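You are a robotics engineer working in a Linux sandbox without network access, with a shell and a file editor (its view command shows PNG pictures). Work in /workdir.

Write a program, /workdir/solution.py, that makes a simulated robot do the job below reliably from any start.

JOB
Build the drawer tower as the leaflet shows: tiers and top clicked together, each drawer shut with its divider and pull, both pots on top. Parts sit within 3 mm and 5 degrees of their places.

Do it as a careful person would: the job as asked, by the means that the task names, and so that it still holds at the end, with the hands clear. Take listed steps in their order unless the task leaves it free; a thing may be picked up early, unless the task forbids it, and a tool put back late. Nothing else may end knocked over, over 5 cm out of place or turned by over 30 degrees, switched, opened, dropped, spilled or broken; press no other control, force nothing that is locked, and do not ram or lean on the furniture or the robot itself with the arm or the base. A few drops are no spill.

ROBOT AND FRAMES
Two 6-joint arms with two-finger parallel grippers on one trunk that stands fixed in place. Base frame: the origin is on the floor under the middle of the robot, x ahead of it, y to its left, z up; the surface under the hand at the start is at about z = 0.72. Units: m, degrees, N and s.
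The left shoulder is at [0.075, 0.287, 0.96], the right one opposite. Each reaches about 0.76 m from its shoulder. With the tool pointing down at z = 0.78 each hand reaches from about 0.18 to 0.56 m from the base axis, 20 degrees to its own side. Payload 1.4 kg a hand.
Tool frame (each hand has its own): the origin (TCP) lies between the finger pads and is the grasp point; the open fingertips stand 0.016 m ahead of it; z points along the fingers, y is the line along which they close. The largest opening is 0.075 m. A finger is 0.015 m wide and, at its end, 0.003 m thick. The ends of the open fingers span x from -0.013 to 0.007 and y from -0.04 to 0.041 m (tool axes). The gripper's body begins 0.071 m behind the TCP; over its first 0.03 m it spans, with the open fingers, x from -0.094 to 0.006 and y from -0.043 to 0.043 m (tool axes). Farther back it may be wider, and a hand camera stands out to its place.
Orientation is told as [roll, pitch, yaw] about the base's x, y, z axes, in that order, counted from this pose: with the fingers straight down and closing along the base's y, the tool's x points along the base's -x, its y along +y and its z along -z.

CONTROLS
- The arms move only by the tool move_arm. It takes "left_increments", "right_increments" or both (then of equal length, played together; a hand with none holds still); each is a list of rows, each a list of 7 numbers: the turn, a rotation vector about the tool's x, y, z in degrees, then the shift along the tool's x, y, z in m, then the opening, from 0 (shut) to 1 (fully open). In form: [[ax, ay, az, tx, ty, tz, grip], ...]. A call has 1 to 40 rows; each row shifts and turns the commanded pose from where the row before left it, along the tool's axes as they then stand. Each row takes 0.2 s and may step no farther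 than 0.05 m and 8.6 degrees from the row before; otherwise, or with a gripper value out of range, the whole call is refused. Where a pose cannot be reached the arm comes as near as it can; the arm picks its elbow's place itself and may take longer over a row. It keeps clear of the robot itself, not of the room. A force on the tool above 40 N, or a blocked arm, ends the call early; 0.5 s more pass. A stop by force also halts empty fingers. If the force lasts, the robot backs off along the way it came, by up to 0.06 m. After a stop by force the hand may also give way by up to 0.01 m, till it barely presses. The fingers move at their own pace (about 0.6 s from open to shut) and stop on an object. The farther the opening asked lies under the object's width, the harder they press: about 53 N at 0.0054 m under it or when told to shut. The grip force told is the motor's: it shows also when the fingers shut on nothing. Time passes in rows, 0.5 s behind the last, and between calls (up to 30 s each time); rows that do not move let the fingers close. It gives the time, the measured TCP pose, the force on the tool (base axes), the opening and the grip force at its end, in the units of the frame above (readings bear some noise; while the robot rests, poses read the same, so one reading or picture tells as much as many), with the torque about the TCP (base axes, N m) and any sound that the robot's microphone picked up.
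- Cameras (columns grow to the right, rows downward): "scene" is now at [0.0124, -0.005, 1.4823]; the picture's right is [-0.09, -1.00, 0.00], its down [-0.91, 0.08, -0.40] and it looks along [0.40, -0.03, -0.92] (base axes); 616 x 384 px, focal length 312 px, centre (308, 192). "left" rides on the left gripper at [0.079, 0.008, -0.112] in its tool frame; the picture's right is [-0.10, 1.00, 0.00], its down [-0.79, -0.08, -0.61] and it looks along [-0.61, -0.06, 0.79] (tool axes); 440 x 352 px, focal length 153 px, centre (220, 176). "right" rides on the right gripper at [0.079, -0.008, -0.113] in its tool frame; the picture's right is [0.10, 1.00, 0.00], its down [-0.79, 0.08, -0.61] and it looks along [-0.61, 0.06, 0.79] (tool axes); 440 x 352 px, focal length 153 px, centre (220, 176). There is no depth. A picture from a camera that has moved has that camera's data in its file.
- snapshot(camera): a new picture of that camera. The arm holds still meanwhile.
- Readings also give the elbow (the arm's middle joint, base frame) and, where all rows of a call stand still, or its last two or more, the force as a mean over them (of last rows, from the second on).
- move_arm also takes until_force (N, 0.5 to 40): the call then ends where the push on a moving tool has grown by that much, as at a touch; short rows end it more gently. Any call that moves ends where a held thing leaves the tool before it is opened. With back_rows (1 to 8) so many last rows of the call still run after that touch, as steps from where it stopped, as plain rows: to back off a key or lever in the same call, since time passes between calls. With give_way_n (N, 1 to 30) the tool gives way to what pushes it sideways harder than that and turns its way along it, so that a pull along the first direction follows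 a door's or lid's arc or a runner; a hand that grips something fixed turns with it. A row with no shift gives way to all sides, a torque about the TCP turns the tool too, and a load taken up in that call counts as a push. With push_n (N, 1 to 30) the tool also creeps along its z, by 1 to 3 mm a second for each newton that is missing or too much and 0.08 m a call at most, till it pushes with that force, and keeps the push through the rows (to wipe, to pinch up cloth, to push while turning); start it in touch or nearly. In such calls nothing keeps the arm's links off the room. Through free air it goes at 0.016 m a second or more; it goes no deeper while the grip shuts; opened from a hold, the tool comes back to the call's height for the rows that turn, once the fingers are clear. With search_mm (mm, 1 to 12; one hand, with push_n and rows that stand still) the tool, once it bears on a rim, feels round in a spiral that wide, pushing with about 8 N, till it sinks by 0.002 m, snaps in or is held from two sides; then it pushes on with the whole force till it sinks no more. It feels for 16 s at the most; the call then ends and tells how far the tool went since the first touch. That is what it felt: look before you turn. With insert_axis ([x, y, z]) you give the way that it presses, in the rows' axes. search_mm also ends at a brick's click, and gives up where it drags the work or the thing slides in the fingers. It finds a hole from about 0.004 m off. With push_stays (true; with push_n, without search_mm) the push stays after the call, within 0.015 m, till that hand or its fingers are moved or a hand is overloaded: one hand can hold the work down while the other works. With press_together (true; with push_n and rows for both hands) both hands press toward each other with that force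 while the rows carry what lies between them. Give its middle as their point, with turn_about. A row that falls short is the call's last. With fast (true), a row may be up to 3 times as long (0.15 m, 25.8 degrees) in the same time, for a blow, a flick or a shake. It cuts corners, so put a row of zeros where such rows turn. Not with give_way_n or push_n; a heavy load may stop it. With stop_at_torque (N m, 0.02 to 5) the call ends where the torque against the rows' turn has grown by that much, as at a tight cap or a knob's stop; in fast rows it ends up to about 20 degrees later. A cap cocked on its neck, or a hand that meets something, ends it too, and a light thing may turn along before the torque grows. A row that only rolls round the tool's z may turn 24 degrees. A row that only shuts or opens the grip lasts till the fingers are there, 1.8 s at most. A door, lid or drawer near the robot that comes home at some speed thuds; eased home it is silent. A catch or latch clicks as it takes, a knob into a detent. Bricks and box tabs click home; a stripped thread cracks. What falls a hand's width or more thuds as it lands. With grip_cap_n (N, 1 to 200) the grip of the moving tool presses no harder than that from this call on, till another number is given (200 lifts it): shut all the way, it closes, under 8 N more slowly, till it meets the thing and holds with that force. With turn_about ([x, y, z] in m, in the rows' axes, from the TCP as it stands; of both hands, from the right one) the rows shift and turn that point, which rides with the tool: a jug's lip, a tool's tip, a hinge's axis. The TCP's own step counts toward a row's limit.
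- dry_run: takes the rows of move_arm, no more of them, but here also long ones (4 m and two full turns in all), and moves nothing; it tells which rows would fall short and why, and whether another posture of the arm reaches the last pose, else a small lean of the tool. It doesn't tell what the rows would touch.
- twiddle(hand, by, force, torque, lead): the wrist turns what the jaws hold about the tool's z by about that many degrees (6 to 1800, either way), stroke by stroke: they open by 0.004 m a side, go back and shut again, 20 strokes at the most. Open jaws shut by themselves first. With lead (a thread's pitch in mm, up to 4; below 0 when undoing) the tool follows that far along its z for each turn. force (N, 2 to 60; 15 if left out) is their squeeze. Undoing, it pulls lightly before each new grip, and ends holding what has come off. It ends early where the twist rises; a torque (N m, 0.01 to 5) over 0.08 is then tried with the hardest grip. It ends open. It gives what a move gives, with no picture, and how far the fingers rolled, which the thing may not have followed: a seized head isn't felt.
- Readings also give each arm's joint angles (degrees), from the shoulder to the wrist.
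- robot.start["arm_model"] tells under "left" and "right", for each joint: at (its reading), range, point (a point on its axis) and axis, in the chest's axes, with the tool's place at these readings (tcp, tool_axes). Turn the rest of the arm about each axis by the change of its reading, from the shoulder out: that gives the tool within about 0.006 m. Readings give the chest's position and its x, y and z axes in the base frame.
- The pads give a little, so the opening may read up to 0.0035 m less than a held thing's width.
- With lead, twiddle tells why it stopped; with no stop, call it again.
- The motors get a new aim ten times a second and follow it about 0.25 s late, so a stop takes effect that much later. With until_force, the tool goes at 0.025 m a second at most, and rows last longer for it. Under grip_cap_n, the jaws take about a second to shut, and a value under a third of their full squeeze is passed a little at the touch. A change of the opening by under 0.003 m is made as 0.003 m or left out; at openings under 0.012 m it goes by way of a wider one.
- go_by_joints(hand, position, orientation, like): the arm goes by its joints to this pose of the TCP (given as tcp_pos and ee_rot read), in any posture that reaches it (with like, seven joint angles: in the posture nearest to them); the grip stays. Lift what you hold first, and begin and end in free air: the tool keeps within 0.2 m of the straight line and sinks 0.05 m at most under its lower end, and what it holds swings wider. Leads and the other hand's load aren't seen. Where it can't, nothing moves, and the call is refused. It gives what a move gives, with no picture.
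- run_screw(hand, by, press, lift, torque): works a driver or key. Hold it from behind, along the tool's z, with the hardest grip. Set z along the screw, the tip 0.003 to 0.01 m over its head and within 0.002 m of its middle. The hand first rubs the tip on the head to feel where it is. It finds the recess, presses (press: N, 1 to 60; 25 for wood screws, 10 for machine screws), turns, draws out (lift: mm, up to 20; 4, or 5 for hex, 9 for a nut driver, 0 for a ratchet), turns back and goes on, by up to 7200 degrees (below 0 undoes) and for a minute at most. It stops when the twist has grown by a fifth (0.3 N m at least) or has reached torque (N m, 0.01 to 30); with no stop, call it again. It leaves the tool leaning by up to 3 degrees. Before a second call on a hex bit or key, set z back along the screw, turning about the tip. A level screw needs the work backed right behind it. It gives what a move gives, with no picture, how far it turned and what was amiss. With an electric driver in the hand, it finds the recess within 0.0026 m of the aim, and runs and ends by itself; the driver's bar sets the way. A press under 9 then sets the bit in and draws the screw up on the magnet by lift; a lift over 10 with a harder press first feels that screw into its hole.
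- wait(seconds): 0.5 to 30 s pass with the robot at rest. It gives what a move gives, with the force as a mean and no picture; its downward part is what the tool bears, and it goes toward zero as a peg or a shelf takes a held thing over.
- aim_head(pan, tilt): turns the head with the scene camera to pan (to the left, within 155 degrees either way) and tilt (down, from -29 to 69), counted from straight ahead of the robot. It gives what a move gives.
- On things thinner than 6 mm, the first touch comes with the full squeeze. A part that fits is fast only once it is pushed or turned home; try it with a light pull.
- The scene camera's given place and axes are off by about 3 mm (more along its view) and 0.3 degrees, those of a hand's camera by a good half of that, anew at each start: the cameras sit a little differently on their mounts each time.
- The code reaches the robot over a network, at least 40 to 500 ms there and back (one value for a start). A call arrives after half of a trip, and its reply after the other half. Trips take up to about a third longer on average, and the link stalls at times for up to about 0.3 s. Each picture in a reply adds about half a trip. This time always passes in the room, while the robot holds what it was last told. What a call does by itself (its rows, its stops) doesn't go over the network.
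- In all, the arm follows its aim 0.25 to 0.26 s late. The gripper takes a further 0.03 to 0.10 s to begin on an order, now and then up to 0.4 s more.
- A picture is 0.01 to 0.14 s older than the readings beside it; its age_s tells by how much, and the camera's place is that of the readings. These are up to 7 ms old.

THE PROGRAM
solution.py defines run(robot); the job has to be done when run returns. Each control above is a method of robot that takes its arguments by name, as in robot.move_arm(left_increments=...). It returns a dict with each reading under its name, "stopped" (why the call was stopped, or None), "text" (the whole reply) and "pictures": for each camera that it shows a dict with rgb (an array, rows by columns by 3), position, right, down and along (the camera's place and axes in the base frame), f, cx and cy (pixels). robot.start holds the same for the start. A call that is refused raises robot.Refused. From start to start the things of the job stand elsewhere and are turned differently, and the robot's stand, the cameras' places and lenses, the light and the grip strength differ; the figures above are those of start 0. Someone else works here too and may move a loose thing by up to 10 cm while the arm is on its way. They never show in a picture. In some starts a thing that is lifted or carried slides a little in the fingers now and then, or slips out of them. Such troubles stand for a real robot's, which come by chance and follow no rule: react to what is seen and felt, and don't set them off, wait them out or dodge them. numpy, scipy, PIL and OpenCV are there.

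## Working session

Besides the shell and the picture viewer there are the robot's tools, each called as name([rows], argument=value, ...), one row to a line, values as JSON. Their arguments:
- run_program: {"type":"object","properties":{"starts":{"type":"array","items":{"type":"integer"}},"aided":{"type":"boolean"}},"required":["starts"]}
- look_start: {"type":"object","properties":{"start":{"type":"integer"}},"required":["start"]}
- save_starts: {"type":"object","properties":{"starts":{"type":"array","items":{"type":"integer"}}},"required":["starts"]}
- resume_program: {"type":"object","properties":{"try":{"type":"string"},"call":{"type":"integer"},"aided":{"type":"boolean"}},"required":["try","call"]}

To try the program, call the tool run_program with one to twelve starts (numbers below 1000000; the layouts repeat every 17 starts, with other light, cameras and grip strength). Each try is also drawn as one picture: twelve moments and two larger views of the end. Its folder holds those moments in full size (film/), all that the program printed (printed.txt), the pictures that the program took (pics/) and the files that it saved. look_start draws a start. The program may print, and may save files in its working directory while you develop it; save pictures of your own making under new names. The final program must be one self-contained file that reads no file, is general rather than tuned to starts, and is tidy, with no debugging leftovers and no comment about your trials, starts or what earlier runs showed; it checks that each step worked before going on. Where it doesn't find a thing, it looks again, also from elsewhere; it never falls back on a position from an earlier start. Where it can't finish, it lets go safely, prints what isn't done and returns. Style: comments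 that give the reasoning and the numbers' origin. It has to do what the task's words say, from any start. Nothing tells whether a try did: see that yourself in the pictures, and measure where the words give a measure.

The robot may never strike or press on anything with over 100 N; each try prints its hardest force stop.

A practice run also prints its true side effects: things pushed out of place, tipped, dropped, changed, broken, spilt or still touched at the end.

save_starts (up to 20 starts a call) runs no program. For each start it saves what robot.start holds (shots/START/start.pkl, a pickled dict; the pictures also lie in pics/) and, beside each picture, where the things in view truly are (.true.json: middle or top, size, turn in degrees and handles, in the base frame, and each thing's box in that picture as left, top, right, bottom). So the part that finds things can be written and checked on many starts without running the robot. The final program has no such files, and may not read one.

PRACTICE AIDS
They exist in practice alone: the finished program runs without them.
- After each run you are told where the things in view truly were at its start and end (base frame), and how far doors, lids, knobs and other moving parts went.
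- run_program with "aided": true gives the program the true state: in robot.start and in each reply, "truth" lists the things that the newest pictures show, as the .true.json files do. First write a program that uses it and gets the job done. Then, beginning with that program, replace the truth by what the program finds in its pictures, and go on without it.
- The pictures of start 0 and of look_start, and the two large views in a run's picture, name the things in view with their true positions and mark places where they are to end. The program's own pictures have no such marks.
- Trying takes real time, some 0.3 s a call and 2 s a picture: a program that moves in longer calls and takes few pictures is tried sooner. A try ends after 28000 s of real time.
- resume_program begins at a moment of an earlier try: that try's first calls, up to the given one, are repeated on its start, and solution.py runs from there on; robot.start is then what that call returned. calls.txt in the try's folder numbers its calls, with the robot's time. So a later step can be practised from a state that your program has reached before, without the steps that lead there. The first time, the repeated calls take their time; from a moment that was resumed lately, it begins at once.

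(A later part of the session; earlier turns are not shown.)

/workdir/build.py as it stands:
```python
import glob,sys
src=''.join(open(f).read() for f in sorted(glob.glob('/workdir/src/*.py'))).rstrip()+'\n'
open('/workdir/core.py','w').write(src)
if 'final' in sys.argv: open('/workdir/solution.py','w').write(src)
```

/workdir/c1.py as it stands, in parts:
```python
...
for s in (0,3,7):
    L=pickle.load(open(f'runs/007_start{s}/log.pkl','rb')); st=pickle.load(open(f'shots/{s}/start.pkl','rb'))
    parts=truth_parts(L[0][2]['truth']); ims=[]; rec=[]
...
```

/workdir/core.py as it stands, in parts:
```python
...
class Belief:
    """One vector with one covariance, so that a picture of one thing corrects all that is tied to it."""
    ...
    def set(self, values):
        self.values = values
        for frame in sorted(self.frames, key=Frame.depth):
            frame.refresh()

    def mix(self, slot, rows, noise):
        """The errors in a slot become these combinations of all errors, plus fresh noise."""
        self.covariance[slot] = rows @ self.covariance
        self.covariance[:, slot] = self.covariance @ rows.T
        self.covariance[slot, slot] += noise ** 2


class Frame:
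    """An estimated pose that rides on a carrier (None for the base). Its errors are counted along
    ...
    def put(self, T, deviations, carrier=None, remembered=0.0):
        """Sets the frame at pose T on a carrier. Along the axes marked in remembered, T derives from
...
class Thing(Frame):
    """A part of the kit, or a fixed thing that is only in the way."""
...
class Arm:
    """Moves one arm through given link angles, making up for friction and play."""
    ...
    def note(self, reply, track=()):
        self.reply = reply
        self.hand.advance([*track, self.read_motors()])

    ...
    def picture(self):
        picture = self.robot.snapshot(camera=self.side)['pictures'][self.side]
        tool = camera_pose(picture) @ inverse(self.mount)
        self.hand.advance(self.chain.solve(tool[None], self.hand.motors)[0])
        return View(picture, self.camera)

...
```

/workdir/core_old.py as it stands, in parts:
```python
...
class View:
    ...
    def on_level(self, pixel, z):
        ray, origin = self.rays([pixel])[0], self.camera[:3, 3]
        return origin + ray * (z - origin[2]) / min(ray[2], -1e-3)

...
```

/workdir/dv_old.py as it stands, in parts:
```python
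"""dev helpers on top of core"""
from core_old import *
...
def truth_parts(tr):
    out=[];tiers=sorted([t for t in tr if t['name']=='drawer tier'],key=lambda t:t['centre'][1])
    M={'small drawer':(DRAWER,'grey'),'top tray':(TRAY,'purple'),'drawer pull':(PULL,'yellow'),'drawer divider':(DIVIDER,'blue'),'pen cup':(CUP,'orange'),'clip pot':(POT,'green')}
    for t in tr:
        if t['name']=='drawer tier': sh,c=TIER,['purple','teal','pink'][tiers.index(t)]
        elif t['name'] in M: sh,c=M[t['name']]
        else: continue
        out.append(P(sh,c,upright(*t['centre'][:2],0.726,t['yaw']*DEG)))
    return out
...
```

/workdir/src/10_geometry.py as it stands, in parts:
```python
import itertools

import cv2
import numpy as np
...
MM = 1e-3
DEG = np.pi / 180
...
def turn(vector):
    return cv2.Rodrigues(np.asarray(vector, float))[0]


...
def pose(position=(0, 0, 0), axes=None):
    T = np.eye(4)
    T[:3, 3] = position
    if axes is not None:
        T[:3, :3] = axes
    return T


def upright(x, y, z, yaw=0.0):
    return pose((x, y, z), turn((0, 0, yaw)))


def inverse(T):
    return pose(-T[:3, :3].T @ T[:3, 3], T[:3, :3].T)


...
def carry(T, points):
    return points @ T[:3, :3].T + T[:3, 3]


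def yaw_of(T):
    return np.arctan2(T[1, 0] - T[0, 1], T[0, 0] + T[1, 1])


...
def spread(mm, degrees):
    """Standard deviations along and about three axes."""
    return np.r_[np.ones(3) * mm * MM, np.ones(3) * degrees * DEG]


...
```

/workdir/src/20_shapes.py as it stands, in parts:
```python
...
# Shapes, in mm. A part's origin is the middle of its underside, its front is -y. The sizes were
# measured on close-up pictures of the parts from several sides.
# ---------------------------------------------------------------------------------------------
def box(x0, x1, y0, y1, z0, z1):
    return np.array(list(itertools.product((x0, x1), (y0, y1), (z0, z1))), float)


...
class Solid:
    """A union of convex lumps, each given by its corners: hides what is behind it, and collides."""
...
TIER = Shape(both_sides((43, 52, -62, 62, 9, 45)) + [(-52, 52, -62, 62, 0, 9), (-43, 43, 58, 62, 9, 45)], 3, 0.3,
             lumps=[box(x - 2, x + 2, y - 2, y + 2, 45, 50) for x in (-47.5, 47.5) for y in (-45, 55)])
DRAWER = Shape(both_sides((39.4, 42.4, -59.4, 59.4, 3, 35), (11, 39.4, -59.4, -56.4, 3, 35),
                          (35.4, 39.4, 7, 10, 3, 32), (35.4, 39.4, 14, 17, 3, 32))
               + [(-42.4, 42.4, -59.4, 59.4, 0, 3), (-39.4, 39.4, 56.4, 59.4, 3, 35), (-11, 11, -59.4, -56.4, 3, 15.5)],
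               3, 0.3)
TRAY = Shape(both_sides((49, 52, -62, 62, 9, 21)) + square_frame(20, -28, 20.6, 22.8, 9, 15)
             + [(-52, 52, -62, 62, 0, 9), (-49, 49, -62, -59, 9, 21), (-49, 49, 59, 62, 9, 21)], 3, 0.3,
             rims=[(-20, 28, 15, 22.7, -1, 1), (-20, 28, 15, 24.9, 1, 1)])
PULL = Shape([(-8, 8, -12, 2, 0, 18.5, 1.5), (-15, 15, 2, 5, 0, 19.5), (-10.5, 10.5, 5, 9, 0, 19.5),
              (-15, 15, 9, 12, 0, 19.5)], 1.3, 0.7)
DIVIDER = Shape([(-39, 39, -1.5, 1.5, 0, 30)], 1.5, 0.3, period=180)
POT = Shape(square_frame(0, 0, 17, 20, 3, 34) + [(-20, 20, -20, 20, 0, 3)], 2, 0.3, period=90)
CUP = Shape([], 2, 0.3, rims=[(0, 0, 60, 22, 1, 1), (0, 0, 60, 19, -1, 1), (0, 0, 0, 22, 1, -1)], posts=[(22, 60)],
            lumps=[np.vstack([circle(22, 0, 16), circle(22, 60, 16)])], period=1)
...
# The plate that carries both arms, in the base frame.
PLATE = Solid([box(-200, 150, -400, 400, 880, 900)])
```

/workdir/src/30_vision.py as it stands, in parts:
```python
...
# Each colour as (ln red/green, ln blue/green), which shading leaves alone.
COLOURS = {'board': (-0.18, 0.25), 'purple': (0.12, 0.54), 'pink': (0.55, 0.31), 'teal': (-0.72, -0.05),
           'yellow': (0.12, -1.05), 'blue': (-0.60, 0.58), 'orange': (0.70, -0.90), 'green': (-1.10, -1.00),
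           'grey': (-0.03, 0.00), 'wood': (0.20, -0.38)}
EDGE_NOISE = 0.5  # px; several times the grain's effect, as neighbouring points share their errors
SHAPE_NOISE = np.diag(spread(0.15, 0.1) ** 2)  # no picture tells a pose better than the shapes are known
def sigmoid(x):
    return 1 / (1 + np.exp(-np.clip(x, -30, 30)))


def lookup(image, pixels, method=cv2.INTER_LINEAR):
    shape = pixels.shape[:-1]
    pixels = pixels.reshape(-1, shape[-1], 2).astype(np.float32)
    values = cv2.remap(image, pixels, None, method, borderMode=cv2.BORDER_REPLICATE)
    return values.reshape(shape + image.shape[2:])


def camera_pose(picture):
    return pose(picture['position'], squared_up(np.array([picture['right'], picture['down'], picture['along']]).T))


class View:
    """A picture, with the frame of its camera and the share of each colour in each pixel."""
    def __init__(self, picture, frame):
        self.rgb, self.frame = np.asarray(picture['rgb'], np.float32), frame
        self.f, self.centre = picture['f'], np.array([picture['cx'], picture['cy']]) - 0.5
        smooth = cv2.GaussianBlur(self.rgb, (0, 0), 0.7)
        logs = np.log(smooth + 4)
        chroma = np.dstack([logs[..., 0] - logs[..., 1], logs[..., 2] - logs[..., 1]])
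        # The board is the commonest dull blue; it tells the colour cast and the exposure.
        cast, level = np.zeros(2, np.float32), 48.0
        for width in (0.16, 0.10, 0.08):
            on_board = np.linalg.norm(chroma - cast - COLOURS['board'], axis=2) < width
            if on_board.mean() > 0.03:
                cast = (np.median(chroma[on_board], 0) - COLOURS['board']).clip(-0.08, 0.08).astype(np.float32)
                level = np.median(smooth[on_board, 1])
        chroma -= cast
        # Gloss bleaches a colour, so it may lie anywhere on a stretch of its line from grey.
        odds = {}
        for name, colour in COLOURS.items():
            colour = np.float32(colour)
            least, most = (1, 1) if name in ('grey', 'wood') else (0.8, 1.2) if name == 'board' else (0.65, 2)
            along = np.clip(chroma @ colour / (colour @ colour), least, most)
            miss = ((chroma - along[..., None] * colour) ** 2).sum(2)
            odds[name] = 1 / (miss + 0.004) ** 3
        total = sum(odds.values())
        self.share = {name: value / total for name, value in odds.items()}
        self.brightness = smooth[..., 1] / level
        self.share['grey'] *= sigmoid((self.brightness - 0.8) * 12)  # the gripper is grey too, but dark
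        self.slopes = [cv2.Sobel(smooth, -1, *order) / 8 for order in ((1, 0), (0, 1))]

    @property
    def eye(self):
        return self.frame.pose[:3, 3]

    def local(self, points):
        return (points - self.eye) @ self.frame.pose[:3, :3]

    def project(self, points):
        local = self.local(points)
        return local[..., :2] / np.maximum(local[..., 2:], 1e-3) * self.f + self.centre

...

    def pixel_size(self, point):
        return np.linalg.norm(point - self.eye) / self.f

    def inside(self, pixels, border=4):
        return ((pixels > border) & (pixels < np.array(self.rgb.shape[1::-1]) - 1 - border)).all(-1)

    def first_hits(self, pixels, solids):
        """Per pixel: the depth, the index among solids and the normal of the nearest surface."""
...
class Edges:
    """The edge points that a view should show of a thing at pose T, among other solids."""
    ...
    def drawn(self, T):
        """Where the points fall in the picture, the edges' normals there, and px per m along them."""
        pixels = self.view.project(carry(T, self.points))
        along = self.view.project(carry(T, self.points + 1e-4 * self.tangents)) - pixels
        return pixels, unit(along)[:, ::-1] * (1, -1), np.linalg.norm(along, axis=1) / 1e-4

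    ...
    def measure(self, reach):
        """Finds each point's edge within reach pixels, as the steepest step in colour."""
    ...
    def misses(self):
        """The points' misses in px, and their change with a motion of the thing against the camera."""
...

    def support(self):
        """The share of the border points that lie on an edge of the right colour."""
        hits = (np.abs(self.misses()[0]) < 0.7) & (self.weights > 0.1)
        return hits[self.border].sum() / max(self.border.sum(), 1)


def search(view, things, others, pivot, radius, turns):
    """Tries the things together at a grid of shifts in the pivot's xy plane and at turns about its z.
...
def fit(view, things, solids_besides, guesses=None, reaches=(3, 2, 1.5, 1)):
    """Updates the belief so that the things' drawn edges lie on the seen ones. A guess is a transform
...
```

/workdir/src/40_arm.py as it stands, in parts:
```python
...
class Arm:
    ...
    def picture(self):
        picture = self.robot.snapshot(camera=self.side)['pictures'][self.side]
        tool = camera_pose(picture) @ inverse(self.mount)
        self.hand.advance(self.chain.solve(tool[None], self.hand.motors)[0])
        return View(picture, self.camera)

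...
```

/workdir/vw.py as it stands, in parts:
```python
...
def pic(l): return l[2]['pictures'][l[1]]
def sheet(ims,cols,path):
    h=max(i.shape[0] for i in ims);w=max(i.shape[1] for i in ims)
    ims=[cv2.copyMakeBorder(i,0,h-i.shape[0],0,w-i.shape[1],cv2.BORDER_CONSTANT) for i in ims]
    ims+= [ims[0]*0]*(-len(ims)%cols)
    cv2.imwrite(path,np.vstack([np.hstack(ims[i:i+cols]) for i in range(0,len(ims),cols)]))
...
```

```bash
cd /workdir && python3 - <<'EOF'
s=open('src/20_shapes.py').read()
s=s.replace("PLATE = Solid([box(-200, 150, -400, 400, 880, 900)])","PLATE = Solid([box(-70, 150, -408, 408, 880, 897)])\n# Where the leaflet may be, counted from the middle of the board with x toward its far edge.\nLEAFLET = Solid([[(x + lean, y, z) for x in (205, 400) for y in (-260, 260) for lean, z in ((0, 0), (70, 300))]])")
open('src/20_shapes.py','w').write(s)
EOF
cat > src/50_bench.py <<'EOF'
# ---------------------------------------------------------------------------------------------
# The bench: what stands where.
# ---------------------------------------------------------------------------------------------

BOARD_TOP = 0.726  # the table's 0.72 and the board's 6 mm
BOARD_HALF = np.array([0.175, 0.45])
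FAIR_SCORE, FAIR_SUPPORT = 0.42, 0.55  # below these, a search or a fit has not met the thing itself


def standing(mm, degrees):
    """The deviations of something that stands flat."""
    return spread((mm, mm, 0.1), (0.05, 0.05, degrees))


class Bench:
    def __init__(self, robot):
        self.robot, self.belief = robot, Belief()
        self.arms = [Arm(robot, self.belief, side) for side in ('left', 'right')]
        self.head = Frame(self.belief, camera_pose(robot.start['pictures']['scene']), spread((3, 3, 4), 0.3))
        self.tiers = [Thing(self.belief, colour + ' tier', TIER, colour) for colour in ('purple', 'pink', 'teal')]
        self.drawers = [Thing(self.belief, 'drawer', DRAWER, 'grey') for _ in self.tiers]
        self.pulls = [Thing(self.belief, 'pull', PULL, 'yellow') for _ in self.tiers]
        self.dividers = [Thing(self.belief, 'divider', DIVIDER, 'blue') for _ in self.tiers]
        self.tray = Thing(self.belief, 'top tray', TRAY, 'purple')
        self.pot = Thing(self.belief, 'clip pot', POT, 'green')
        self.cup = Thing(self.belief, 'pen cup', CUP, 'orange')
        self.things = [*self.tiers, self.tray, *self.drawers, self.pot, self.cup, *self.dividers, *self.pulls]
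        self.belief.set(self.belief.values)
        self.board, self.fixed = None, [(PLATE, np.eye(4), None)]

    def obstacles(self, besides=()):
        return [thing.solid for thing in self.things if thing.found and thing not in besides] + self.fixed

    def solids_besides(self, things):
        return self.obstacles(things) + [solid for arm in self.arms for solid in arm.solids()]

    def overview(self):
        return View(self.robot.snapshot(camera='scene')['pictures']['scene'], self.head)

    @staticmethod
    def plan_view(view, colour, z):
        """A grid of 4 mm cells over the table at height z, and the share of a colour in each."""
        x, y = np.meshgrid(np.arange(0.08, 0.80, 4 * MM), np.arange(-0.72, 0.72, 4 * MM), indexing='ij')
        points = np.dstack([x, y, np.full_like(x, z)])
        pixels = view.project(points)
        return points, lookup(view.share[colour], pixels) * view.inside(pixels, 0)

    def find_board(self, view):
        """Its far edge and its ends are always in sight; the near edge may lie under the plate."""
        points, share = self.plan_view(view, 'board', BOARD_TOP)
        mask = cv2.morphologyEx((share > 0.5).astype(np.uint8), cv2.MORPH_OPEN, np.ones((3, 3)))
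        _, labels, stats, _ = cv2.connectedComponentsWithStats(cv2.morphologyEx(mask, cv2.MORPH_CLOSE, np.ones((5, 5))))
        ahead = np.bincount(labels[np.abs(points[..., 1]) < 0.3], minlength=len(stats))
        cells = points[labels == 1 + ahead[1:].argmax()][:, :2]
        angle = np.radians((cv2.minAreaRect(cells.astype(np.float32))[2] + 45) % 90 - 45)
        R = turn((0, 0, angle))[:2, :2]
        low, high = np.percentile(cells @ R, (0.3, 99.7), axis=0)
        self.board = upright(*(R @ (high[0] - BOARD_HALF[0], (low[1] + high[1]) / 2)), BOARD_TOP, angle)
        self.fixed.append((LEAFLET, self.board, None))

    def off_board(self, points):
        return (np.abs(carry(inverse(self.board), points)[..., :2]) - BOARD_HALF).max(-1)

    def seeds(self, view, thing, beyond):
        """Spots, up to so far beyond the board, under blobs of the thing's colour that nothing else explains."""
        shape = thing.shape
        points, share = self.plan_view(view, thing.colour, BOARD_TOP + shape.middle[2])
        size = max(3, int(0.7 * (shape.high - shape.low)[:2].min() / (4 * MM)) | 1)
        level = cv2.blur(share.astype(np.float32), (size, size))
        chosen = (level > 0.3) & (self.off_board(points) < beyond)
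        points, level = points[chosen], level[chosen]
        if len(points):
            solids = self.obstacles([thing])
            depth, owner, _ = view.first_hits(view.project(points), solids)
            explained = np.array([solid is LEAFLET or colour == thing.colour for solid, _, colour in solids] + [False])
            level[explained[owner] & (depth < np.linalg.norm(points - view.eye, axis=1) + 0.03)] = 0
        spots = []
        while len(points) and level.max() > 0 and len(spots) < 8:
            spots.append(points[level.argmax()])
            level[np.linalg.norm(points - spots[-1], axis=1) < 0.6 * shape.radius + 0.012] = 0
        return spots

    def match(self, view, thing, spot, radius):
        """The best score and pose of the thing standing near a spot, turned any way."""
        T = upright(*spot[:2], BOARD_TOP)
        stand_in = SimpleNamespace(shape=thing.shape, colour=thing.colour, pose=T)
        step = np.clip(3 * view.pixel_size(T[:3, 3]) / thing.shape.radius, 3 * DEG, 12 * DEG)
        turns = np.linspace(0, thing.shape.period, int(thing.shape.period / step) + 1, endpoint=False)
        score, guess = search(view, [stand_in], self.solids_besides([thing]), T, radius, turns)[0]
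        return score, guess @ T

    def adopt(self, view, thing, T):
        """Fits the thing from pose T, and from the same turned half round, since most parts look
        much alike that way. Keeps the better one if the picture bears it out."""
        before, results = self.belief.snapshot(), []
        for half_turns in range(2 if thing.shape.period > np.pi else 1):
            thing.put(T @ upright(0, 0, 0, half_turns * np.pi), standing(5, 6 if thing.shape.period > DEG else 0.1))
            edges = fit(view, [thing], self.solids_besides).get(thing)
            if edges is not None and edges.support() > FAIR_SUPPORT and edges.border.sum() > 8:
                results.append((edges.evidence(), self.belief.snapshot()))
            self.belief.restore(before)
        if results:
            self.belief.restore(max(results, key=lambda result: result[0])[1])
            thing.found = True
        return bool(results)

    def survey(self, view, things, beyond=0.02):
        """Looks for these things anywhere in a picture. Returns those that it met."""
        met = []
        for colour in dict.fromkeys(thing.colour for thing in things):
            wanted = [thing for thing in things if thing.colour == colour]
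            kinds = {thing.shape: thing for thing in wanted}.values()
            matches = [(*self.match(view, kind, spot, 0.4 * kind.shape.radius + 0.008), kind.shape)
                       for kind in kinds for spot in self.seeds(view, kind, beyond)]
            for score, T, shape in sorted(matches, key=lambda match: -match[0]):
                thing = next((thing for thing in wanted if thing.shape is shape and thing not in met), None)
                if thing and score > FAIR_SCORE and not self.taken(thing, T) and self.adopt(view, thing, T):
                    met.append(thing)
        return met

    def taken(self, thing, T):
        """Whether a part of the same colour is known to stand in that very place."""
        return any(np.linalg.norm((other.pose - T)[:3, 3]) < 0.45 * (thing.shape.radius + other.shape.radius)
                   for other in self.things if other.found and other is not thing and other.colour == thing.colour)

    def observe(self, view, wanted=(), besides=()):
        """Fits the wanted things and the big ones near by, which tell where the camera is.
        Returns the Edges of those that the picture bears out."""
        def in_sight(thing):
            middle = carry(thing.pose, thing.shape.middle)
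            return view.inside(view.project(middle), 0) and 0 < view.local(middle)[2] and view.pixel_size(middle) < 3.5 * MM

        marks = [thing for thing in self.things if thing.found and thing.shape in (TIER, TRAY, DRAWER)
                 and not thing.carrier and in_sight(thing) and thing not in [*wanted, *besides]]
        marks.sort(key=lambda thing: np.linalg.norm(thing.pose[:3, 3] - view.eye))
        things, guesses = [*wanted, *marks[:4]], {}
        if marks:
            pivot, doubt = marks[0].pose, marks[0].doubt(view.frame)
            if doubt[:2].max() + doubt[5] * 0.06 > 1.5 * view.pixel_size(pivot[:3, 3]):
                turns = np.linspace(-3, 3, 2 * int(doubt[5] / (0.7 * DEG)) + 1) * doubt[5] * (doubt[5] > 0.7 * DEG)
                group = marks[:3]
                guess = search(view, group, self.solids_besides(group), pivot, 3.5 * doubt[:2].max(), turns)[0][1]
                guesses = {marks[0]: guess}
        before = self.belief.snapshot()
        while things:
            sets = fit(view, things, self.solids_besides, guesses, (5, 3, 2, 1.5, 1) if guesses else (3, 2, 1.5, 1))
            weak = sorted((edges.support(), i) for i, edges in enumerate(map(sets.get, things)) if edges)
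            if not weak or weak[0][0] > FAIR_SUPPORT:
                return sets
            self.belief.restore(before)
            del things[weak[0][1]]
        return {}


EOF
python3 - <<'EOF'
s=open('/workdir/src/10_geometry.py').read()
s=s.replace("import itertools\n","import itertools\nfrom types import SimpleNamespace\n",1)
open('/workdir/src/10_geometry.py','w').write(s)
s=open('/workdir/src/25_belief.py').read()
s=s.replace('''    def mix(self''','''    def snapshot(self):
        return self.values, self.covariance.copy(), [(frame.anchor, frame.carrier) for frame in self.frames]

    def restore(self, snapshot):
        values, covariance, anchors = snapshot
        self.covariance = covariance.copy()
        for frame, (anchor, carrier) in zip(self.frames, anchors):
            frame.anchor, frame.carrier = anchor, carrier
        self.set(values)

    def mix(self''')
open('/workdir/src/25_belief.py','w').write(s)
s=open('/workdir/src/30_vision.py').read()
s=s.replace('''    def support(self):
        """The share of the border points that lie on an edge of the right colour."""
        hits = (np.abs(self.misses()[0]) < 0.7) & (self.weights > 0.1)
        return hits[self.border].sum() / max(self.border.sum(), 1)
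''','''    def hits(self):
        return (np.abs(self.misses()[0]) < 0.7) & (self.weights > 0.04)

    def support(self):
        """The share of the border points that lie on an edge of the right colour."""
        return self.hits()[self.border].sum() / max(self.border.sum(), 1)

    def evidence(self):
        """For comparing poses: points on an edge count for a pose, the others against it."""
        return (self.hits() * (1.5 - np.abs(self.misses()[0])) - 0.5).sum()
''')
open('/workdir/src/30_vision.py','w').write(s)
EOF
cat > dv.py <<'EOF'
"""dev helpers on top of core"""
from core import *
import pickle,time,json
from vw import sheet,pic
np.set_printoptions(precision=2,suppress=True,linewidth=170)
SC=spread(1,1)
KIND={'small drawer':DRAWER,'top tray':TRAY,'drawer pull':PULL,'drawer divider':DIVIDER,'pen cup':CUP,'clip pot':POT,'drawer tier':TIER}
def err(thing,truth):
    """(dx,dy,dz mm, dyaw deg) against the nearest true thing of that kind"""
    m=carry(thing.pose,thing.shape.middle)
    c=[t for t in truth if KIND.get(t['name']) is thing.shape]
    if not c: return np.full(4,np.nan)
    t=min(c,key=lambda t:np.linalg.norm(m-t['centre'])); p=thing.shape.period
    return np.r_[(m-t['centre'])/MM,((yaw_of(thing.pose)-t['yaw']*DEG+p/2)%p-p/2)/DEG]
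def overlay(view,sets,f=3,gain=1.4,crop=True,flip=True):
    im=cv2.resize(np.clip(view.rgb[:,:,::-1]*gain,0,255).astype(np.uint8),None,fx=f,fy=f,interpolation=cv2.INTER_CUBIC); U=[]
    for e in sets:
        u=e.drawn(e.thing.pose)[0]; U.append(u)
        for (x,y),b,h in zip(((u+.5)*f-.5).round().astype(int),e.border,e.hits()):
            if x>=0 and y>=0: im[y:y+1+(f>2)*b,x:x+1+(f>2)*b]=(0,0,255) if not h else (0,255,0) if b else (255,255,0)
    if crop and U:
        U=np.vstack(U); lo=np.maximum((U.min(0)-8)*f,0).astype(int); hi=((U.max(0)+8)*f).astype(int); im=im[lo[1]:hi[1],lo[0]:hi[0]]
    return np.ascontiguousarray(np.rot90(im,2)) if flip else im
def edges_of(b,view,things):
    out=[]
    for t in things:
        e=Edges(view,t,t.pose,b.solids_besides([t]))
        if len(e): e.measure(1); out.append(e)
    return out
class Fake:
    def __init__(s,start): s.start=start
EOF
cat > t1.py <<'EOF'
from dv import *
import sys
ims=[]
for s in map(int,sys.argv[1:]):
    st=pickle.load(open(f'shots/{s}/start.pkl','rb')); tr=json.load(open(f'shots/{s}/pics/000_scene.true.json'))
    b=Bench(Fake(st)); v=View(st['pictures']['scene'],b.head)
    if s in(0,3,7):
        L=pickle.load(open(f'runs/007_start{s}/log.pkl','rb')); v=View(pic(L[0]),b.head)
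        for a in b.arms: a.note(L[0][3])
    t=time.time(); b.find_board(v); met=b.survey(v,b.things); t=time.time()-t
    E=np.array([err(x,tr) for x in met]); m=np.median(E,0)
    print(s,'%.1fs'%t,len(met),'board',(b.board[:2,3]-[x for x in tr if x['name']=='work board'][0]['centre'][:2])/MM,'median',m,'missing',[x.name for x in b.things if x not in met],
          'off',[(x.name,(e-m).round().tolist()) for x,e in zip(met,E) if np.abs(e-m)[:2].max()>4 or abs(e[3])>5])
    ims.append(overlay(v,edges_of(b,v,met),2,flip=False))
sheet(ims[:6],2,'v/a.png')
EOF
python3 build.py && python3 t1.py 0 3 7 2 9 11
```

```text
Traceback (most recent call last):
  File "/workdir/t1.py", line 11, in <module>
    E=np.array([err(x,tr) for x in met]); m=np.median(E,0)
                ~~~^^^^^^
  File "/workdir/dv.py", line 11, in err
    c=[t for t in truth if KIND.get(t['name']) is thing.shape]
                                    ~^^^^^^^^
TypeError: string indices must be integers, not 'str'
```

```bash
cd /workdir && sed -i "s/true.json'))$/true.json'))['things']/" t1.py && python3 t1.py 0 3 7 2 9 11
```

```text
0 18.3s 15 board [-8.79 -6.15] median [-4.15 -1.15 -0.   -0.66] missing [] off [('pen cup', [-7.0, 2.0, -0.0, 1.0]), ('divider', [0.0, -4.0, -0.0, -1.0]), ('divider', [1.0, -5.0, 0.0, 0.0]), ('pull', [-8.0, 3.0, -0.0, 117.0]), ('pull', [-8.0, 2.0, -0.0, 130.0]), ('pull', [2.0, -4.0, -0.0, 123.0])]
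3 10.8s 12 board [-3.2   3.57] median [ 2.83  2.41 -0.    0.14] missing ['drawer', 'drawer', 'clip pot'] off [('pink tier', [-5.0, -1.0, -0.0, 0.0]), ('teal tier', [-5.0, -1.0, -0.0, 0.0]), ('pull', [1.0, 6.0, -0.0, -125.0]), ('pull', [6.0, -1.0, -0.0, 117.0])]
7 12.2s 6 board [265. -24.] median [-0.04 -0.23  0.    0.08] missing ['drawer', 'drawer', 'drawer', 'clip pot', 'pen cup', 'divider', 'pull', 'pull', 'pull'] off []
2 10.6s 11 board [  -9.55 -161.59] median [-3.63 -4.3  -0.    0.1 ] missing ['drawer', 'drawer', 'drawer', 'divider'] off [('pink tier', [-12.0, -11.0, 0.0, 90.0]), ('pull', [6.0, 0.0, -0.0, 120.0])]
9 6.1s 9 board [165. -30.] median [ 1.03 -2.87 -0.    0.48] missing ['pink tier', 'drawer', 'drawer', 'pull', 'pull', 'pull'] off [('drawer', [424.0, 125.0, 1.0, 88.0]), ('clip pot', [-3.0, -0.0, -0.0, 13.0]), ('divider', [4.0, -4.0, 0.0, 2.0]), ('divider', [3.0, -0.0, 0.0, -7.0])]
11 13.8s 14 board [ 4.58 -4.91] median [ 3.77 -4.84 -0.   -0.03] missing ['drawer'] off [('pink tier', [12.0, -1.0, -0.0, 89.0]), ('pull', [-1.0, 3.0, -0.0, -123.0])]
```

View /workdir/v/a.png

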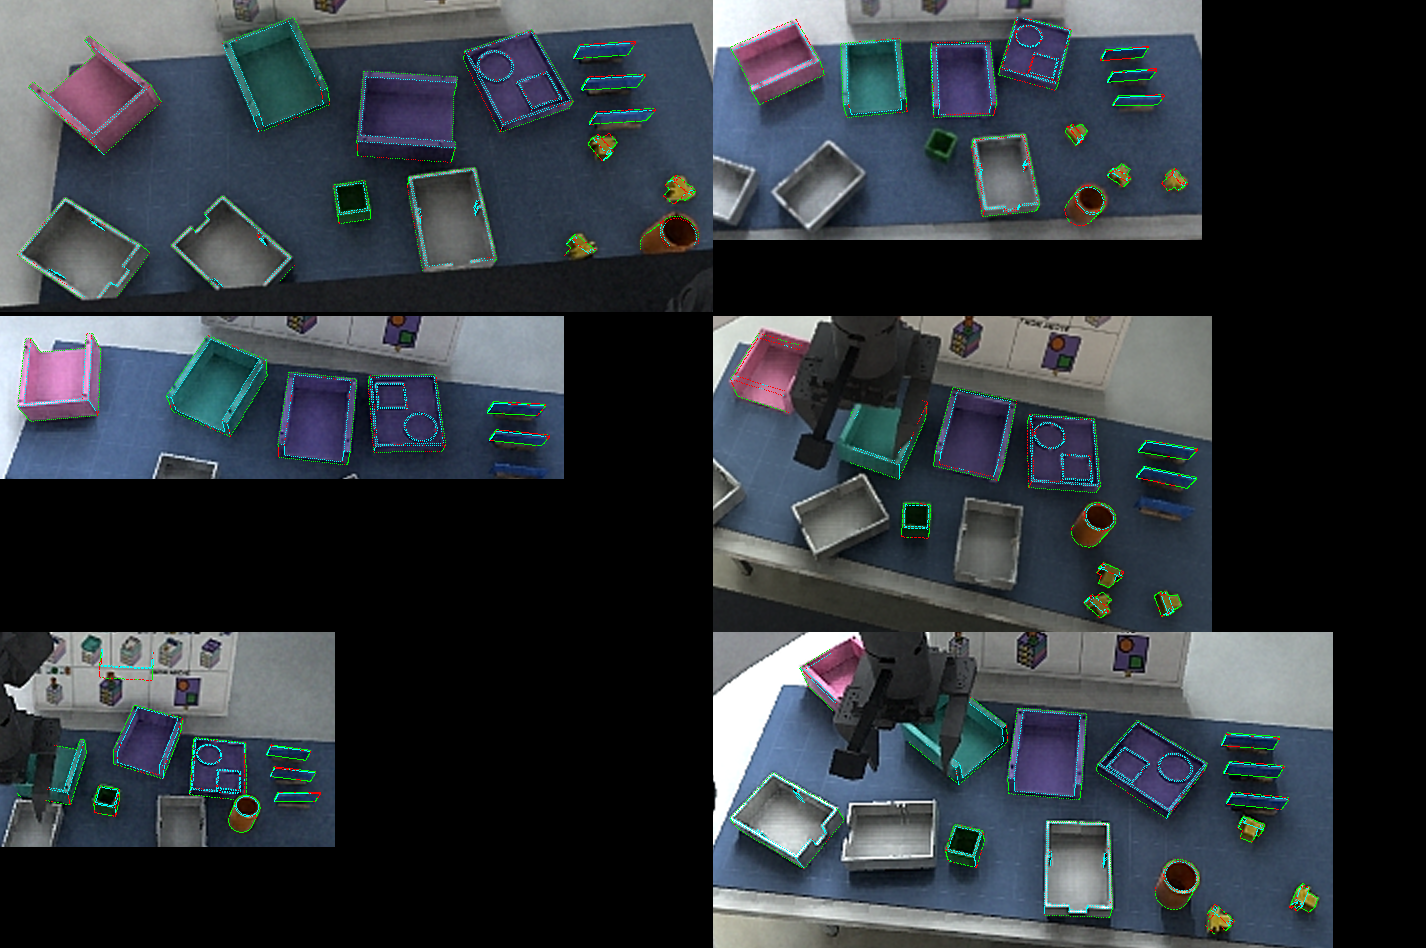

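save_starts(starts=[100,101,102,103,104,105,106,107,108,109,110,111,112,113,114,115,116,117,118,119])

```text
shots/100: start.pkl, pics/000_scene.true.json, pics/000_right.true.json, pics/000_left.true.json
shots/101: start.pkl, pics/000_scene.true.json, pics/000_right.true.json, pics/000_left.true.json
shots/102: start.pkl, pics/000_scene.true.json, pics/000_right.true.json, pics/000_left.true.json
shots/103: start.pkl, pics/000_scene.true.json, pics/000_right.true.json, pics/000_left.true.json
shots/104: start.pkl, pics/000_scene.true.json, pics/000_right.true.json, pics/000_left.true.json
shots/105: start.pkl, pics/000_scene.true.json, pics/000_right.true.json, pics/000_left.true.json
shots/106: start.pkl, pics/000_scene.true.json, pics/000_right.true.json, pics/000_left.true.json
shots/107: start.pkl, pics/000_scene.true.json, pics/000_right.true.json, pics/000_left.true.json
shots/108: start.pkl, pics/000_scene.true.json, pics/000_right.true.json, pics/000_left.true.json
shots/109: start.pkl, pics/000_scene.true.json, pics/000_right.true.json, pics/000_left.true.json
shots/110: start.pkl, pics/000_scene.true.json, pics/000_right.true.json, pics/000_left.true.json
shots/111: start.pkl, pics/000_scene.true.json, pics/000_right.true.json, pics/000_left.true.json
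shots/112: start.pkl, pics/000_scene.true.json, pics/000_right.true.json, pics/000_left.true.json
shots/113: start.pkl, pics/000_scene.true.json, pics/000_right.true.json, pics/000_left.true.json
shots/114: start.pkl, pics/000_scene.true.json, pics/000_right.true.json, pics/000_left.true.json
shots/115: start.pkl, pics/000_scene.true.json, pics/000_right.true.json, pics/000_left.true.json
shots/116: start.pkl, pics/000_scene.true.json, pics/000_right.true.json, pics/000_left.true.json
shots/117: start.pkl, pics/000_scene.true.json, pics/000_right.true.json, pics/000_left.true.json
shots/118: start.pkl, pics/000_scene.true.json, pics/000_right.true.json, pics/000_left.true.json
shots/119: start.pkl, pics/000_scene.true.json, pics/000_right.true.json, pics/000_left.true.json
```

```bash
cd /workdir && cat > t2.py <<'EOF'
from dv import *
import sys
ims=[]
PAL={'board':(90,60,30),'purple':(200,40,130),'pink':(180,120,255),'teal':(160,200,0),'yellow':(0,230,255),'blue':(255,80,0),'orange':(0,110,255),'green':(0,170,0),'grey':(220,220,220),'wood':(60,110,140)}
for s in map(int,sys.argv[1:]):
    st=pickle.load(open(f'shots/{s}/start.pkl','rb'))
    b=Bench(Fake(st)); v=View(st['pictures']['scene'],b.head)
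    if s in(0,3,7):
        L=pickle.load(open(f'runs/007_start{s}/log.pkl','rb')); v=View(pic(L[0]),b.head)
    lab=sum(v.share[k][...,None]*np.array(c) for k,c in PAL.items())
    ims+=[v.rgb[:330,60:560,::-1].astype(np.uint8),lab[:330,60:560].astype(np.uint8)]
sheet(ims,4,'v/a.png')
EOF
python3 t2.py 7 9 2 3
```

```text
(no output)
```

View /workdir/v/a.png

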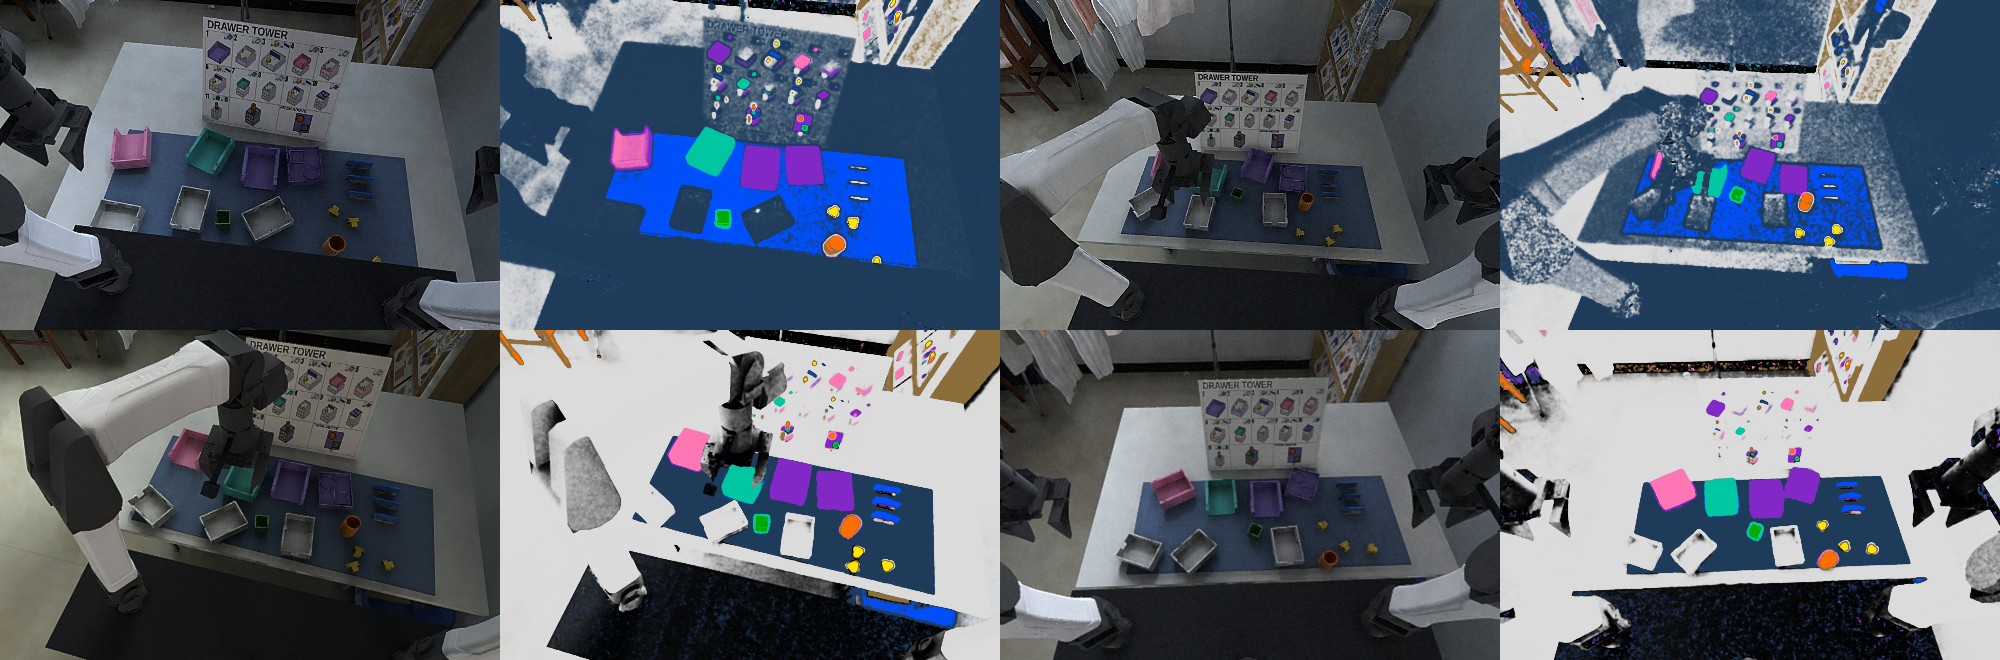

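```bash
cd /workdir && cat > t3.py <<'EOF'
from dv import *
import glob
rows={}
for d in sorted(glob.glob('shots/*'),key=lambda d:int(d[6:])):
    st=pickle.load(open(d+'/start.pkl','rb')); b=Bench(Fake(st))
    tr=json.load(open(d+'/pics/000_scene.true.json'))['things']
    tiers=sorted([t for t in tr if t['name']=='drawer tier'],key=lambda t:t['centre'][1])
    if len(tiers)<3: continue
    sol=[]
    for t in tr:
        if t['name'] in KIND:
            c={'small drawer':'grey','top tray':'purple','drawer pull':'yellow','drawer divider':'blue','pen cup':'orange','clip pot':'green'}.get(t['name']) or ['purple','teal','pink'][tiers.index(t)]
            sol.append((KIND[t['name']],upright(*t['centre'][:2],.726,t['yaw']*DEG),c))
        elif t['name']=='work board': sol.append((Solid([box(-450,450,-175,175,-6,0)]),upright(*t['centre'][:2],.726,t['yaw']*DEG),'board'))
    sol+=[s for a in b.arms for s in a.solids()]+b.fixed
    for cam,fr in(('scene',b.head),('left',b.arms[0].camera),('right',b.arms[1].camera)):
        v=View(st['pictures'][cam],fr); H,W=v.rgb.shape[:2]
        px=np.mgrid[0:W:2,0:H:2].reshape(2,-1).T; dep,own,_=v.first_hits(px.astype(float),sol)
        sm=cv2.GaussianBlur(v.rgb,(0,0),.7)[px[:,1],px[:,0]]; lg=np.log(sm+4); ch=np.c_[lg[:,0]-lg[:,1],lg[:,2]-lg[:,1]]
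        col=np.array([c or '' for _,_,c in sol]+[''])[own]
        r={}
        for c in COLOURS:
            m=(col==c)
            if c not in('board','grey'): m&=np.linalg.norm(ch-COLOURS[c],axis=1)<.45*np.linalg.norm(COLOURS[c])+.1
            if c=='board': m&=np.linalg.norm(ch-COLOURS[c],axis=1)<.2
            if m.sum()>25: r[c]=np.r_[np.median(ch[m],0),np.median(sm[m,1])]
        rows[d[6:],cam]=r
for cam in('scene','left','right'):
    R=[r for (s,c),r in rows.items() if c==cam and 'board' in r]
    B=np.array([r['board'] for r in R]); print(cam,len(R),'board',B.mean(0),B.std(0),B.min(0),B.max(0))
    for c in COLOURS:
        X=np.array([np.r_[r[c][:2]-r['board'][:2]+COLOURS['board'],r[c][2]/r['board'][2]] for r in R if c in r])
        if len(X) and c!='board': print('   %-7s'%c,len(X),COLOURS[c],X.mean(0),X.std(0),X.min(0),X.max(0))
EOF
python3 t3.py
```

```text
scene 37 board [-0.21  0.23 47.67] [0.03 0.04 7.5 ] [-0.27  0.1  32.71] [-0.1  0.3 62.9]
   purple  37 (0.12, 0.54) [0.16 0.52 0.8 ] [0.01 0.01 0.09] [0.13 0.49 0.58] [0.18 0.55 1.02]
   pink    29 (0.55, 0.31) [0.53 0.29 1.49] [0.05 0.02 0.32] [0.41 0.26 1.  ] [0.61 0.33 2.41]
   teal    36 (-0.72, -0.05) [-0.7  -0.01  1.35] [0.04 0.01 0.21] [-0.79 -0.03  0.78] [-0.6   0.01  1.76]
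   yellow  35 (0.12, -1.05) [ 0.16 -0.89  1.73] [0.01 0.07 0.13] [ 0.14 -1.    1.36] [ 0.18 -0.72  1.96]
   blue    33 (-0.6, 0.58) [-0.41  0.52  0.73] [0.05 0.04 0.13] [-0.5   0.38  0.49] [-0.24  0.6   1.09]
   orange  32 (0.7, -0.9) [ 0.67 -0.71  0.57] [0.09 0.09 0.15] [ 0.57 -0.87  0.19] [ 0.91 -0.56  0.84]
   green   36 (-1.1, -1.0) [-0.88 -0.8   0.58] [0.06 0.08 0.11] [-1.01 -0.99  0.36] [-0.71 -0.63  0.89]
   grey    37 (-0.03, 0.0) [0.01 0.02 1.66] [0.01 0.01 0.16] [-0.    0.    1.34] [0.02 0.03 2.12]
left 37 board [-0.21  0.23 49.7 ] [0.03 0.04 8.3 ] [-0.28  0.16 38.42] [-0.14  0.33 71.62]
   purple  37 (0.12, 0.54) [0.16 0.51 0.75] [0.01 0.02 0.09] [0.13 0.47 0.51] [0.19 0.55 0.91]
   pink    34 (0.55, 0.31) [0.53 0.29 1.4 ] [0.05 0.02 0.28] [0.45 0.26 0.89] [0.67 0.34 2.19]
   teal    37 (-0.72, -0.05) [-0.74 -0.02  1.32] [0.04 0.01 0.16] [-0.83 -0.04  1.03] [-0.65 -0.01  1.59]
   yellow  17 (0.12, -1.05) [ 0.17 -1.    1.45] [0.01 0.08 0.33] [ 0.15 -1.16  0.82] [ 0.2  -0.85  1.85]
   blue    27 (-0.6, 0.58) [-0.31  0.45  0.75] [0.08 0.1  0.17] [-0.46  0.25  0.5 ] [-0.18  0.58  1.26]
   orange  29 (0.7, -0.9) [ 0.59 -0.9   0.76] [0.02 0.07 0.1 ] [ 0.56 -1.04  0.54] [ 0.63 -0.67  0.91]
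   green   37 (-1.1, -1.0) [-0.83 -0.77  0.61] [0.07 0.1  0.19] [-0.97 -0.97  0.37] [-0.66 -0.53  1.31]
   grey    37 (-0.03, 0.0) [0.01 0.02 1.68] [0.01 0.   0.14] [-0.01  0.01  1.32] [0.02 0.03 1.98]
right 37 board [-0.21  0.22 58.39] [0.05 0.05 5.78] [-0.32  0.11 45.86] [-0.1   0.31 69.39]
   purple  37 (0.12, 0.54) [0.15 0.52 0.8 ] [0.02 0.02 0.1 ] [0.12 0.49 0.56] [0.19 0.56 1.04]
   pink    32 (0.55, 0.31) [0.51 0.3  1.35] [0.05 0.02 0.37] [0.41 0.27 0.89] [0.7  0.37 2.61]
   teal    36 (-0.72, -0.05) [-0.78 -0.02  1.25] [0.04 0.01 0.18] [-0.89 -0.05  0.93] [-0.73  0.01  1.76]
   yellow  25 (0.12, -1.05) [ 0.17 -0.99  1.74] [0.01 0.07 0.15] [ 0.15 -1.11  1.34] [ 0.18 -0.84  2.  ]
   blue    22 (-0.6, 0.58) [-0.35  0.48  0.71] [0.09 0.09 0.12] [-0.48  0.26  0.45] [-0.18  0.58  0.95]
   orange  35 (0.7, -0.9) [ 0.67 -0.75  0.61] [0.11 0.15 0.28] [ 0.52 -1.06  0.19] [ 1.06 -0.47  1.31]
   green   27 (-1.1, -1.0) [-0.89 -0.8   0.55] [0.09 0.14 0.12] [-1.12 -1.05  0.35] [-0.74 -0.54  0.92]
   grey    37 (-0.03, 0.0) [-0.01  0.03  1.39] [0.03 0.04 0.24] [-0.17  0.01  0.83] [0.01 0.27 1.86]
```

```bash
cd /workdir && python3 - <<'EOF'
s=open('src/30_vision.py').read()
a=s.index("COLOURS = "); b=s.index("EDGE_NOISE")
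s=s[:a]+'''COLOURS = {'board': (-0.21, 0.23), 'purple': (0.13, 0.51), 'pink': (0.51, 0.28), 'teal': (-0.75, -0.04),
           'yellow': (0.14, -1.02), 'blue': (-0.62, 0.56), 'orange': (0.66, -0.88), 'green': (-1.05, -0.96),
           'grey': (-0.02, 0.00), 'wood': (0.20, -0.38)}
'''+s[b:]
a=s.index("        smooth = cv2.Gauss"); b=s.index("        # Gloss")
s=s[:a]+'''        self.smooth = cv2.GaussianBlur(self.rgb, (0, 0), 0.7)
        self.slopes = [cv2.Sobel(self.smooth, -1, *order) / 8 for order in ((1, 0), (0, 1))]
        logs = np.log(self.smooth + 4)
        self.chroma = np.dstack([logs[..., 0] - logs[..., 1], logs[..., 2] - logs[..., 1]])

    def light_on(self, board_pixels):
        """The colour cast and the exposure, from pixels of which most show the board; None if too few do."""
        columns, rows = board_pixels.astype(int).T
        casts, levels, cast = self.chroma[rows, columns] - COLOURS['board'], self.smooth[rows, columns, 1], 0
        for width in (0.22, 0.12, 0.08):
            near = np.linalg.norm(casts - cast, axis=1) < width
            if near.sum() < 25:
                return None
            cast = np.median(casts[near], 0).astype(np.float32)
        return cast, np.median(levels[near])

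    def sort_colours(self, cast, level):
        chroma = self.chroma - cast
'''+s[b:]
s=s.replace('''        self.brightness = smooth[..., 1] / level
        self.share['grey'] *= sigmoid((self.brightness - 0.8) * 12)  # the gripper is grey too, but dark
        self.slopes = [cv2.Sobel(smooth, -1, *order) / 8 for order in ((1, 0), (0, 1))]
''','''        self.share['grey'] *= sigmoid((self.smooth[..., 1] / level - 0.7) * 12)  # the gripper is grey too, but dark
''')
s=s.replace("return (np.abs(self.misses()[0]) < 0.7) &","return (np.abs(self.misses()[0]) < 0.9) &")
s=s.replace('''    def pixel_size(''','''    def on_level(self, pixels, z):
        rays = self.rays(pixels)
        return self.eye + rays * (z - self.eye[2]) / np.minimum(rays[:, 2:], -1e-3)

    def pixel_size(''')
open('src/30_vision.py','w').write(s)
s=open('src/40_arm.py').read()
s=s.replace("        return View(picture, self.camera)","        return picture")
open('src/40_arm.py','w').write(s)
s=open('src/50_bench.py').read()
s=s.replace('''    def overview(self):
        return View(self.robot.snapshot(camera='scene')['pictures']['scene'], self.head)
''','''    def view(self, picture, frame):
        """Until the board is found, the middle of the arms' reach is taken to be mostly board."""
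        view = View(picture, frame)
        pixels = np.mgrid[4:view.rgb.shape[1]:8, 4:view.rgb.shape[0]:8].reshape(2, -1).T
        points = view.on_level(pixels, BOARD_TOP)
        if self.board is None:
            pixels = pixels[(np.abs(points[:, :2] - (0.42, 0)) < (0.11, 0.35)).all(1)]
        else:
            pixels = pixels[self.off_board(points) < -0.01]
        free = view.first_hits(pixels, self.solids_besides(()))[1] < 0
        self.light[frame] = view.light_on(pixels[free]) or self.light.get(frame, (np.float32(0), 50))
        view.sort_colours(*self.light[frame])
        return view

    def overview(self):
        return self.view(self.robot.snapshot(camera='scene')['pictures']['scene'], self.head)

    def close_view(self, arm):
        return self.view(arm.picture(), arm.camera)
''')
s=s.replace("self.board, self.fixed = None, [(PLATE, np.eye(4), None)]","self.board, self.fixed, self.light = None, [(PLATE, np.eye(4), None)], {}")
open('src/50_bench.py','w').write(s)
EOF
cat > t1.py <<'EOF'
from dv import *
import sys
ims=[]
for s in map(int,sys.argv[1:]):
    st=pickle.load(open(f'shots/{s}/start.pkl','rb')); tr=json.load(open(f'shots/{s}/pics/000_scene.true.json'))['things']
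    b=Bench(Fake(st)); p=st['pictures']['scene']
    if s in(0,3,7):
        L=pickle.load(open(f'runs/007_start{s}/log.pkl','rb')); p=pic(L[0])
        for a in b.arms: a.note(L[0][3])
    v=b.view(p,b.head)
    t=time.time(); b.find_board(v); met=b.survey(v,b.things); t=time.time()-t
    E=np.array([err(x,tr) for x in met]); m=np.median(E,0); ed=edges_of(b,v,met)
    print(s,'%.1fs'%t,len(met),'board',((b.board[:2,3]-[x for x in tr if x['name']=='work board'][0]['centre'][:2])/MM).round(),'missing',[x.name for x in b.things if x not in met],
          'off',[(x.name,(e-m).round().tolist()) for x,e in zip(met,E) if np.abs(e-m)[:2].max()>8 or (abs(e[3])>5 and x.shape is not PULL)],[(e.thing.name,round(float(e.support()),2)) for e in ed if e.support()<.7])
    ims.append(overlay(v,ed,2,flip=False))
sheet(ims[:6],2,'v/a.png')
EOF
python3 build.py && (python3 t1.py 100 101 102 103 104 105 106 107 > /tmp/o1 & python3 t1.py 0 3 7 2 9 11 108 109; wait; cat /tmp/o1)
```

```text
0 25.7s 15 board [-9. -6.] missing [] off [] []
3 13.8s 14 board [-3.  4.] missing ['drawer'] off [('clip pot', [-1.0, 3.0, 0.0, 17.0])] [('clip pot', 0.63), ('divider', 0.68)]
7 20.5s 15 board [-5. -2.] missing [] off [] [('pen cup', 0.68)]
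2 17.4s 13 board [ -10. -161.] missing ['drawer', 'drawer'] off [('pink tier', [-12.0, -11.0, 0.0, 90.0]), ('teal tier', [-0.0, 20.0, 0.0, -1.0])] [('divider', 0.66)]
9 9.4s 15 board [-7. -2.] missing [] off [('pink tier', [2.0, -1.0, -0.0, 180.0]), ('teal tier', [-12.0, 12.0, 0.0, 90.0]), ('clip pot', [-4.0, -2.0, -0.0, 7.0])] []
11 19.3s 14 board [ 5. -5.] missing ['drawer'] off [('pink tier', [12.0, -0.0, 0.0, 89.0]), ('clip pot', [-1.0, 1.0, -0.0, 7.0])] []
108 12.6s 15 board [4. 3.] missing [] off [('top tray', [-7.0, -1.0, 0.0, 178.0]), ('divider', [1.0, 39.0, -0.0, -4.0])] [('teal tier', 0.67)]
109 11.3s 14 board [-15.  -2.] missing ['pull'] off [('drawer', [-16.0, -14.0, 1.0, 86.0]), ('drawer', [-80.0, -473.0, 1.0, 13.0])] [('divider', 0.64)]
100 13.9s 14 board [  -8. -163.] missing ['drawer'] off [('pink tier', [-16.0, -32.0, 0.0, -40.0])] [('pink tier', 0.66)]
101 16.1s 13 board [-5. -2.] missing ['top tray', 'pen cup'] off [('divider', [2.0, -3.0, 0.0, 10.0])] []
102 20.4s 15 board [ 1. -0.] missing [] off [('teal tier', [-12.0, 5.0, 0.0, -90.0])] []
103 14.2s 14 board [-12.   3.] missing ['divider'] off [('teal tier', [-9.0, 34.0, 0.0, -86.0]), ('divider', [-12.0, -1.0, -0.0, -67.0]), ('divider', [-2.0, -0.0, -0.0, -7.0])] [('divider', 0.6)]
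104 10.4s 11 board [ -14. -137.] missing ['pink tier', 'top tray', 'drawer', 'pen cup'] off [] []
105 14.4s 11 board [ -17. -120.] missing ['pink tier', 'teal tier', 'drawer', 'drawer'] off [('clip pot', [1.0, 2.0, -0.0, 6.0])] []
106 19.7s 15 board [-12.   3.] missing [] off [('pink tier', [0.0, -15.0, 0.0, 0.0])] [('divider', 0.66)]
107 19.6s 15 board [-1.  2.] missing [] off [('clip pot', [-1.0, 3.0, -0.0, 10.0]), ('divider', [2.0, 18.0, -0.0, 2.0]), ('divider', [5.0, 26.0, 0.0, -1.0])] [('divider', 0.58)]
```

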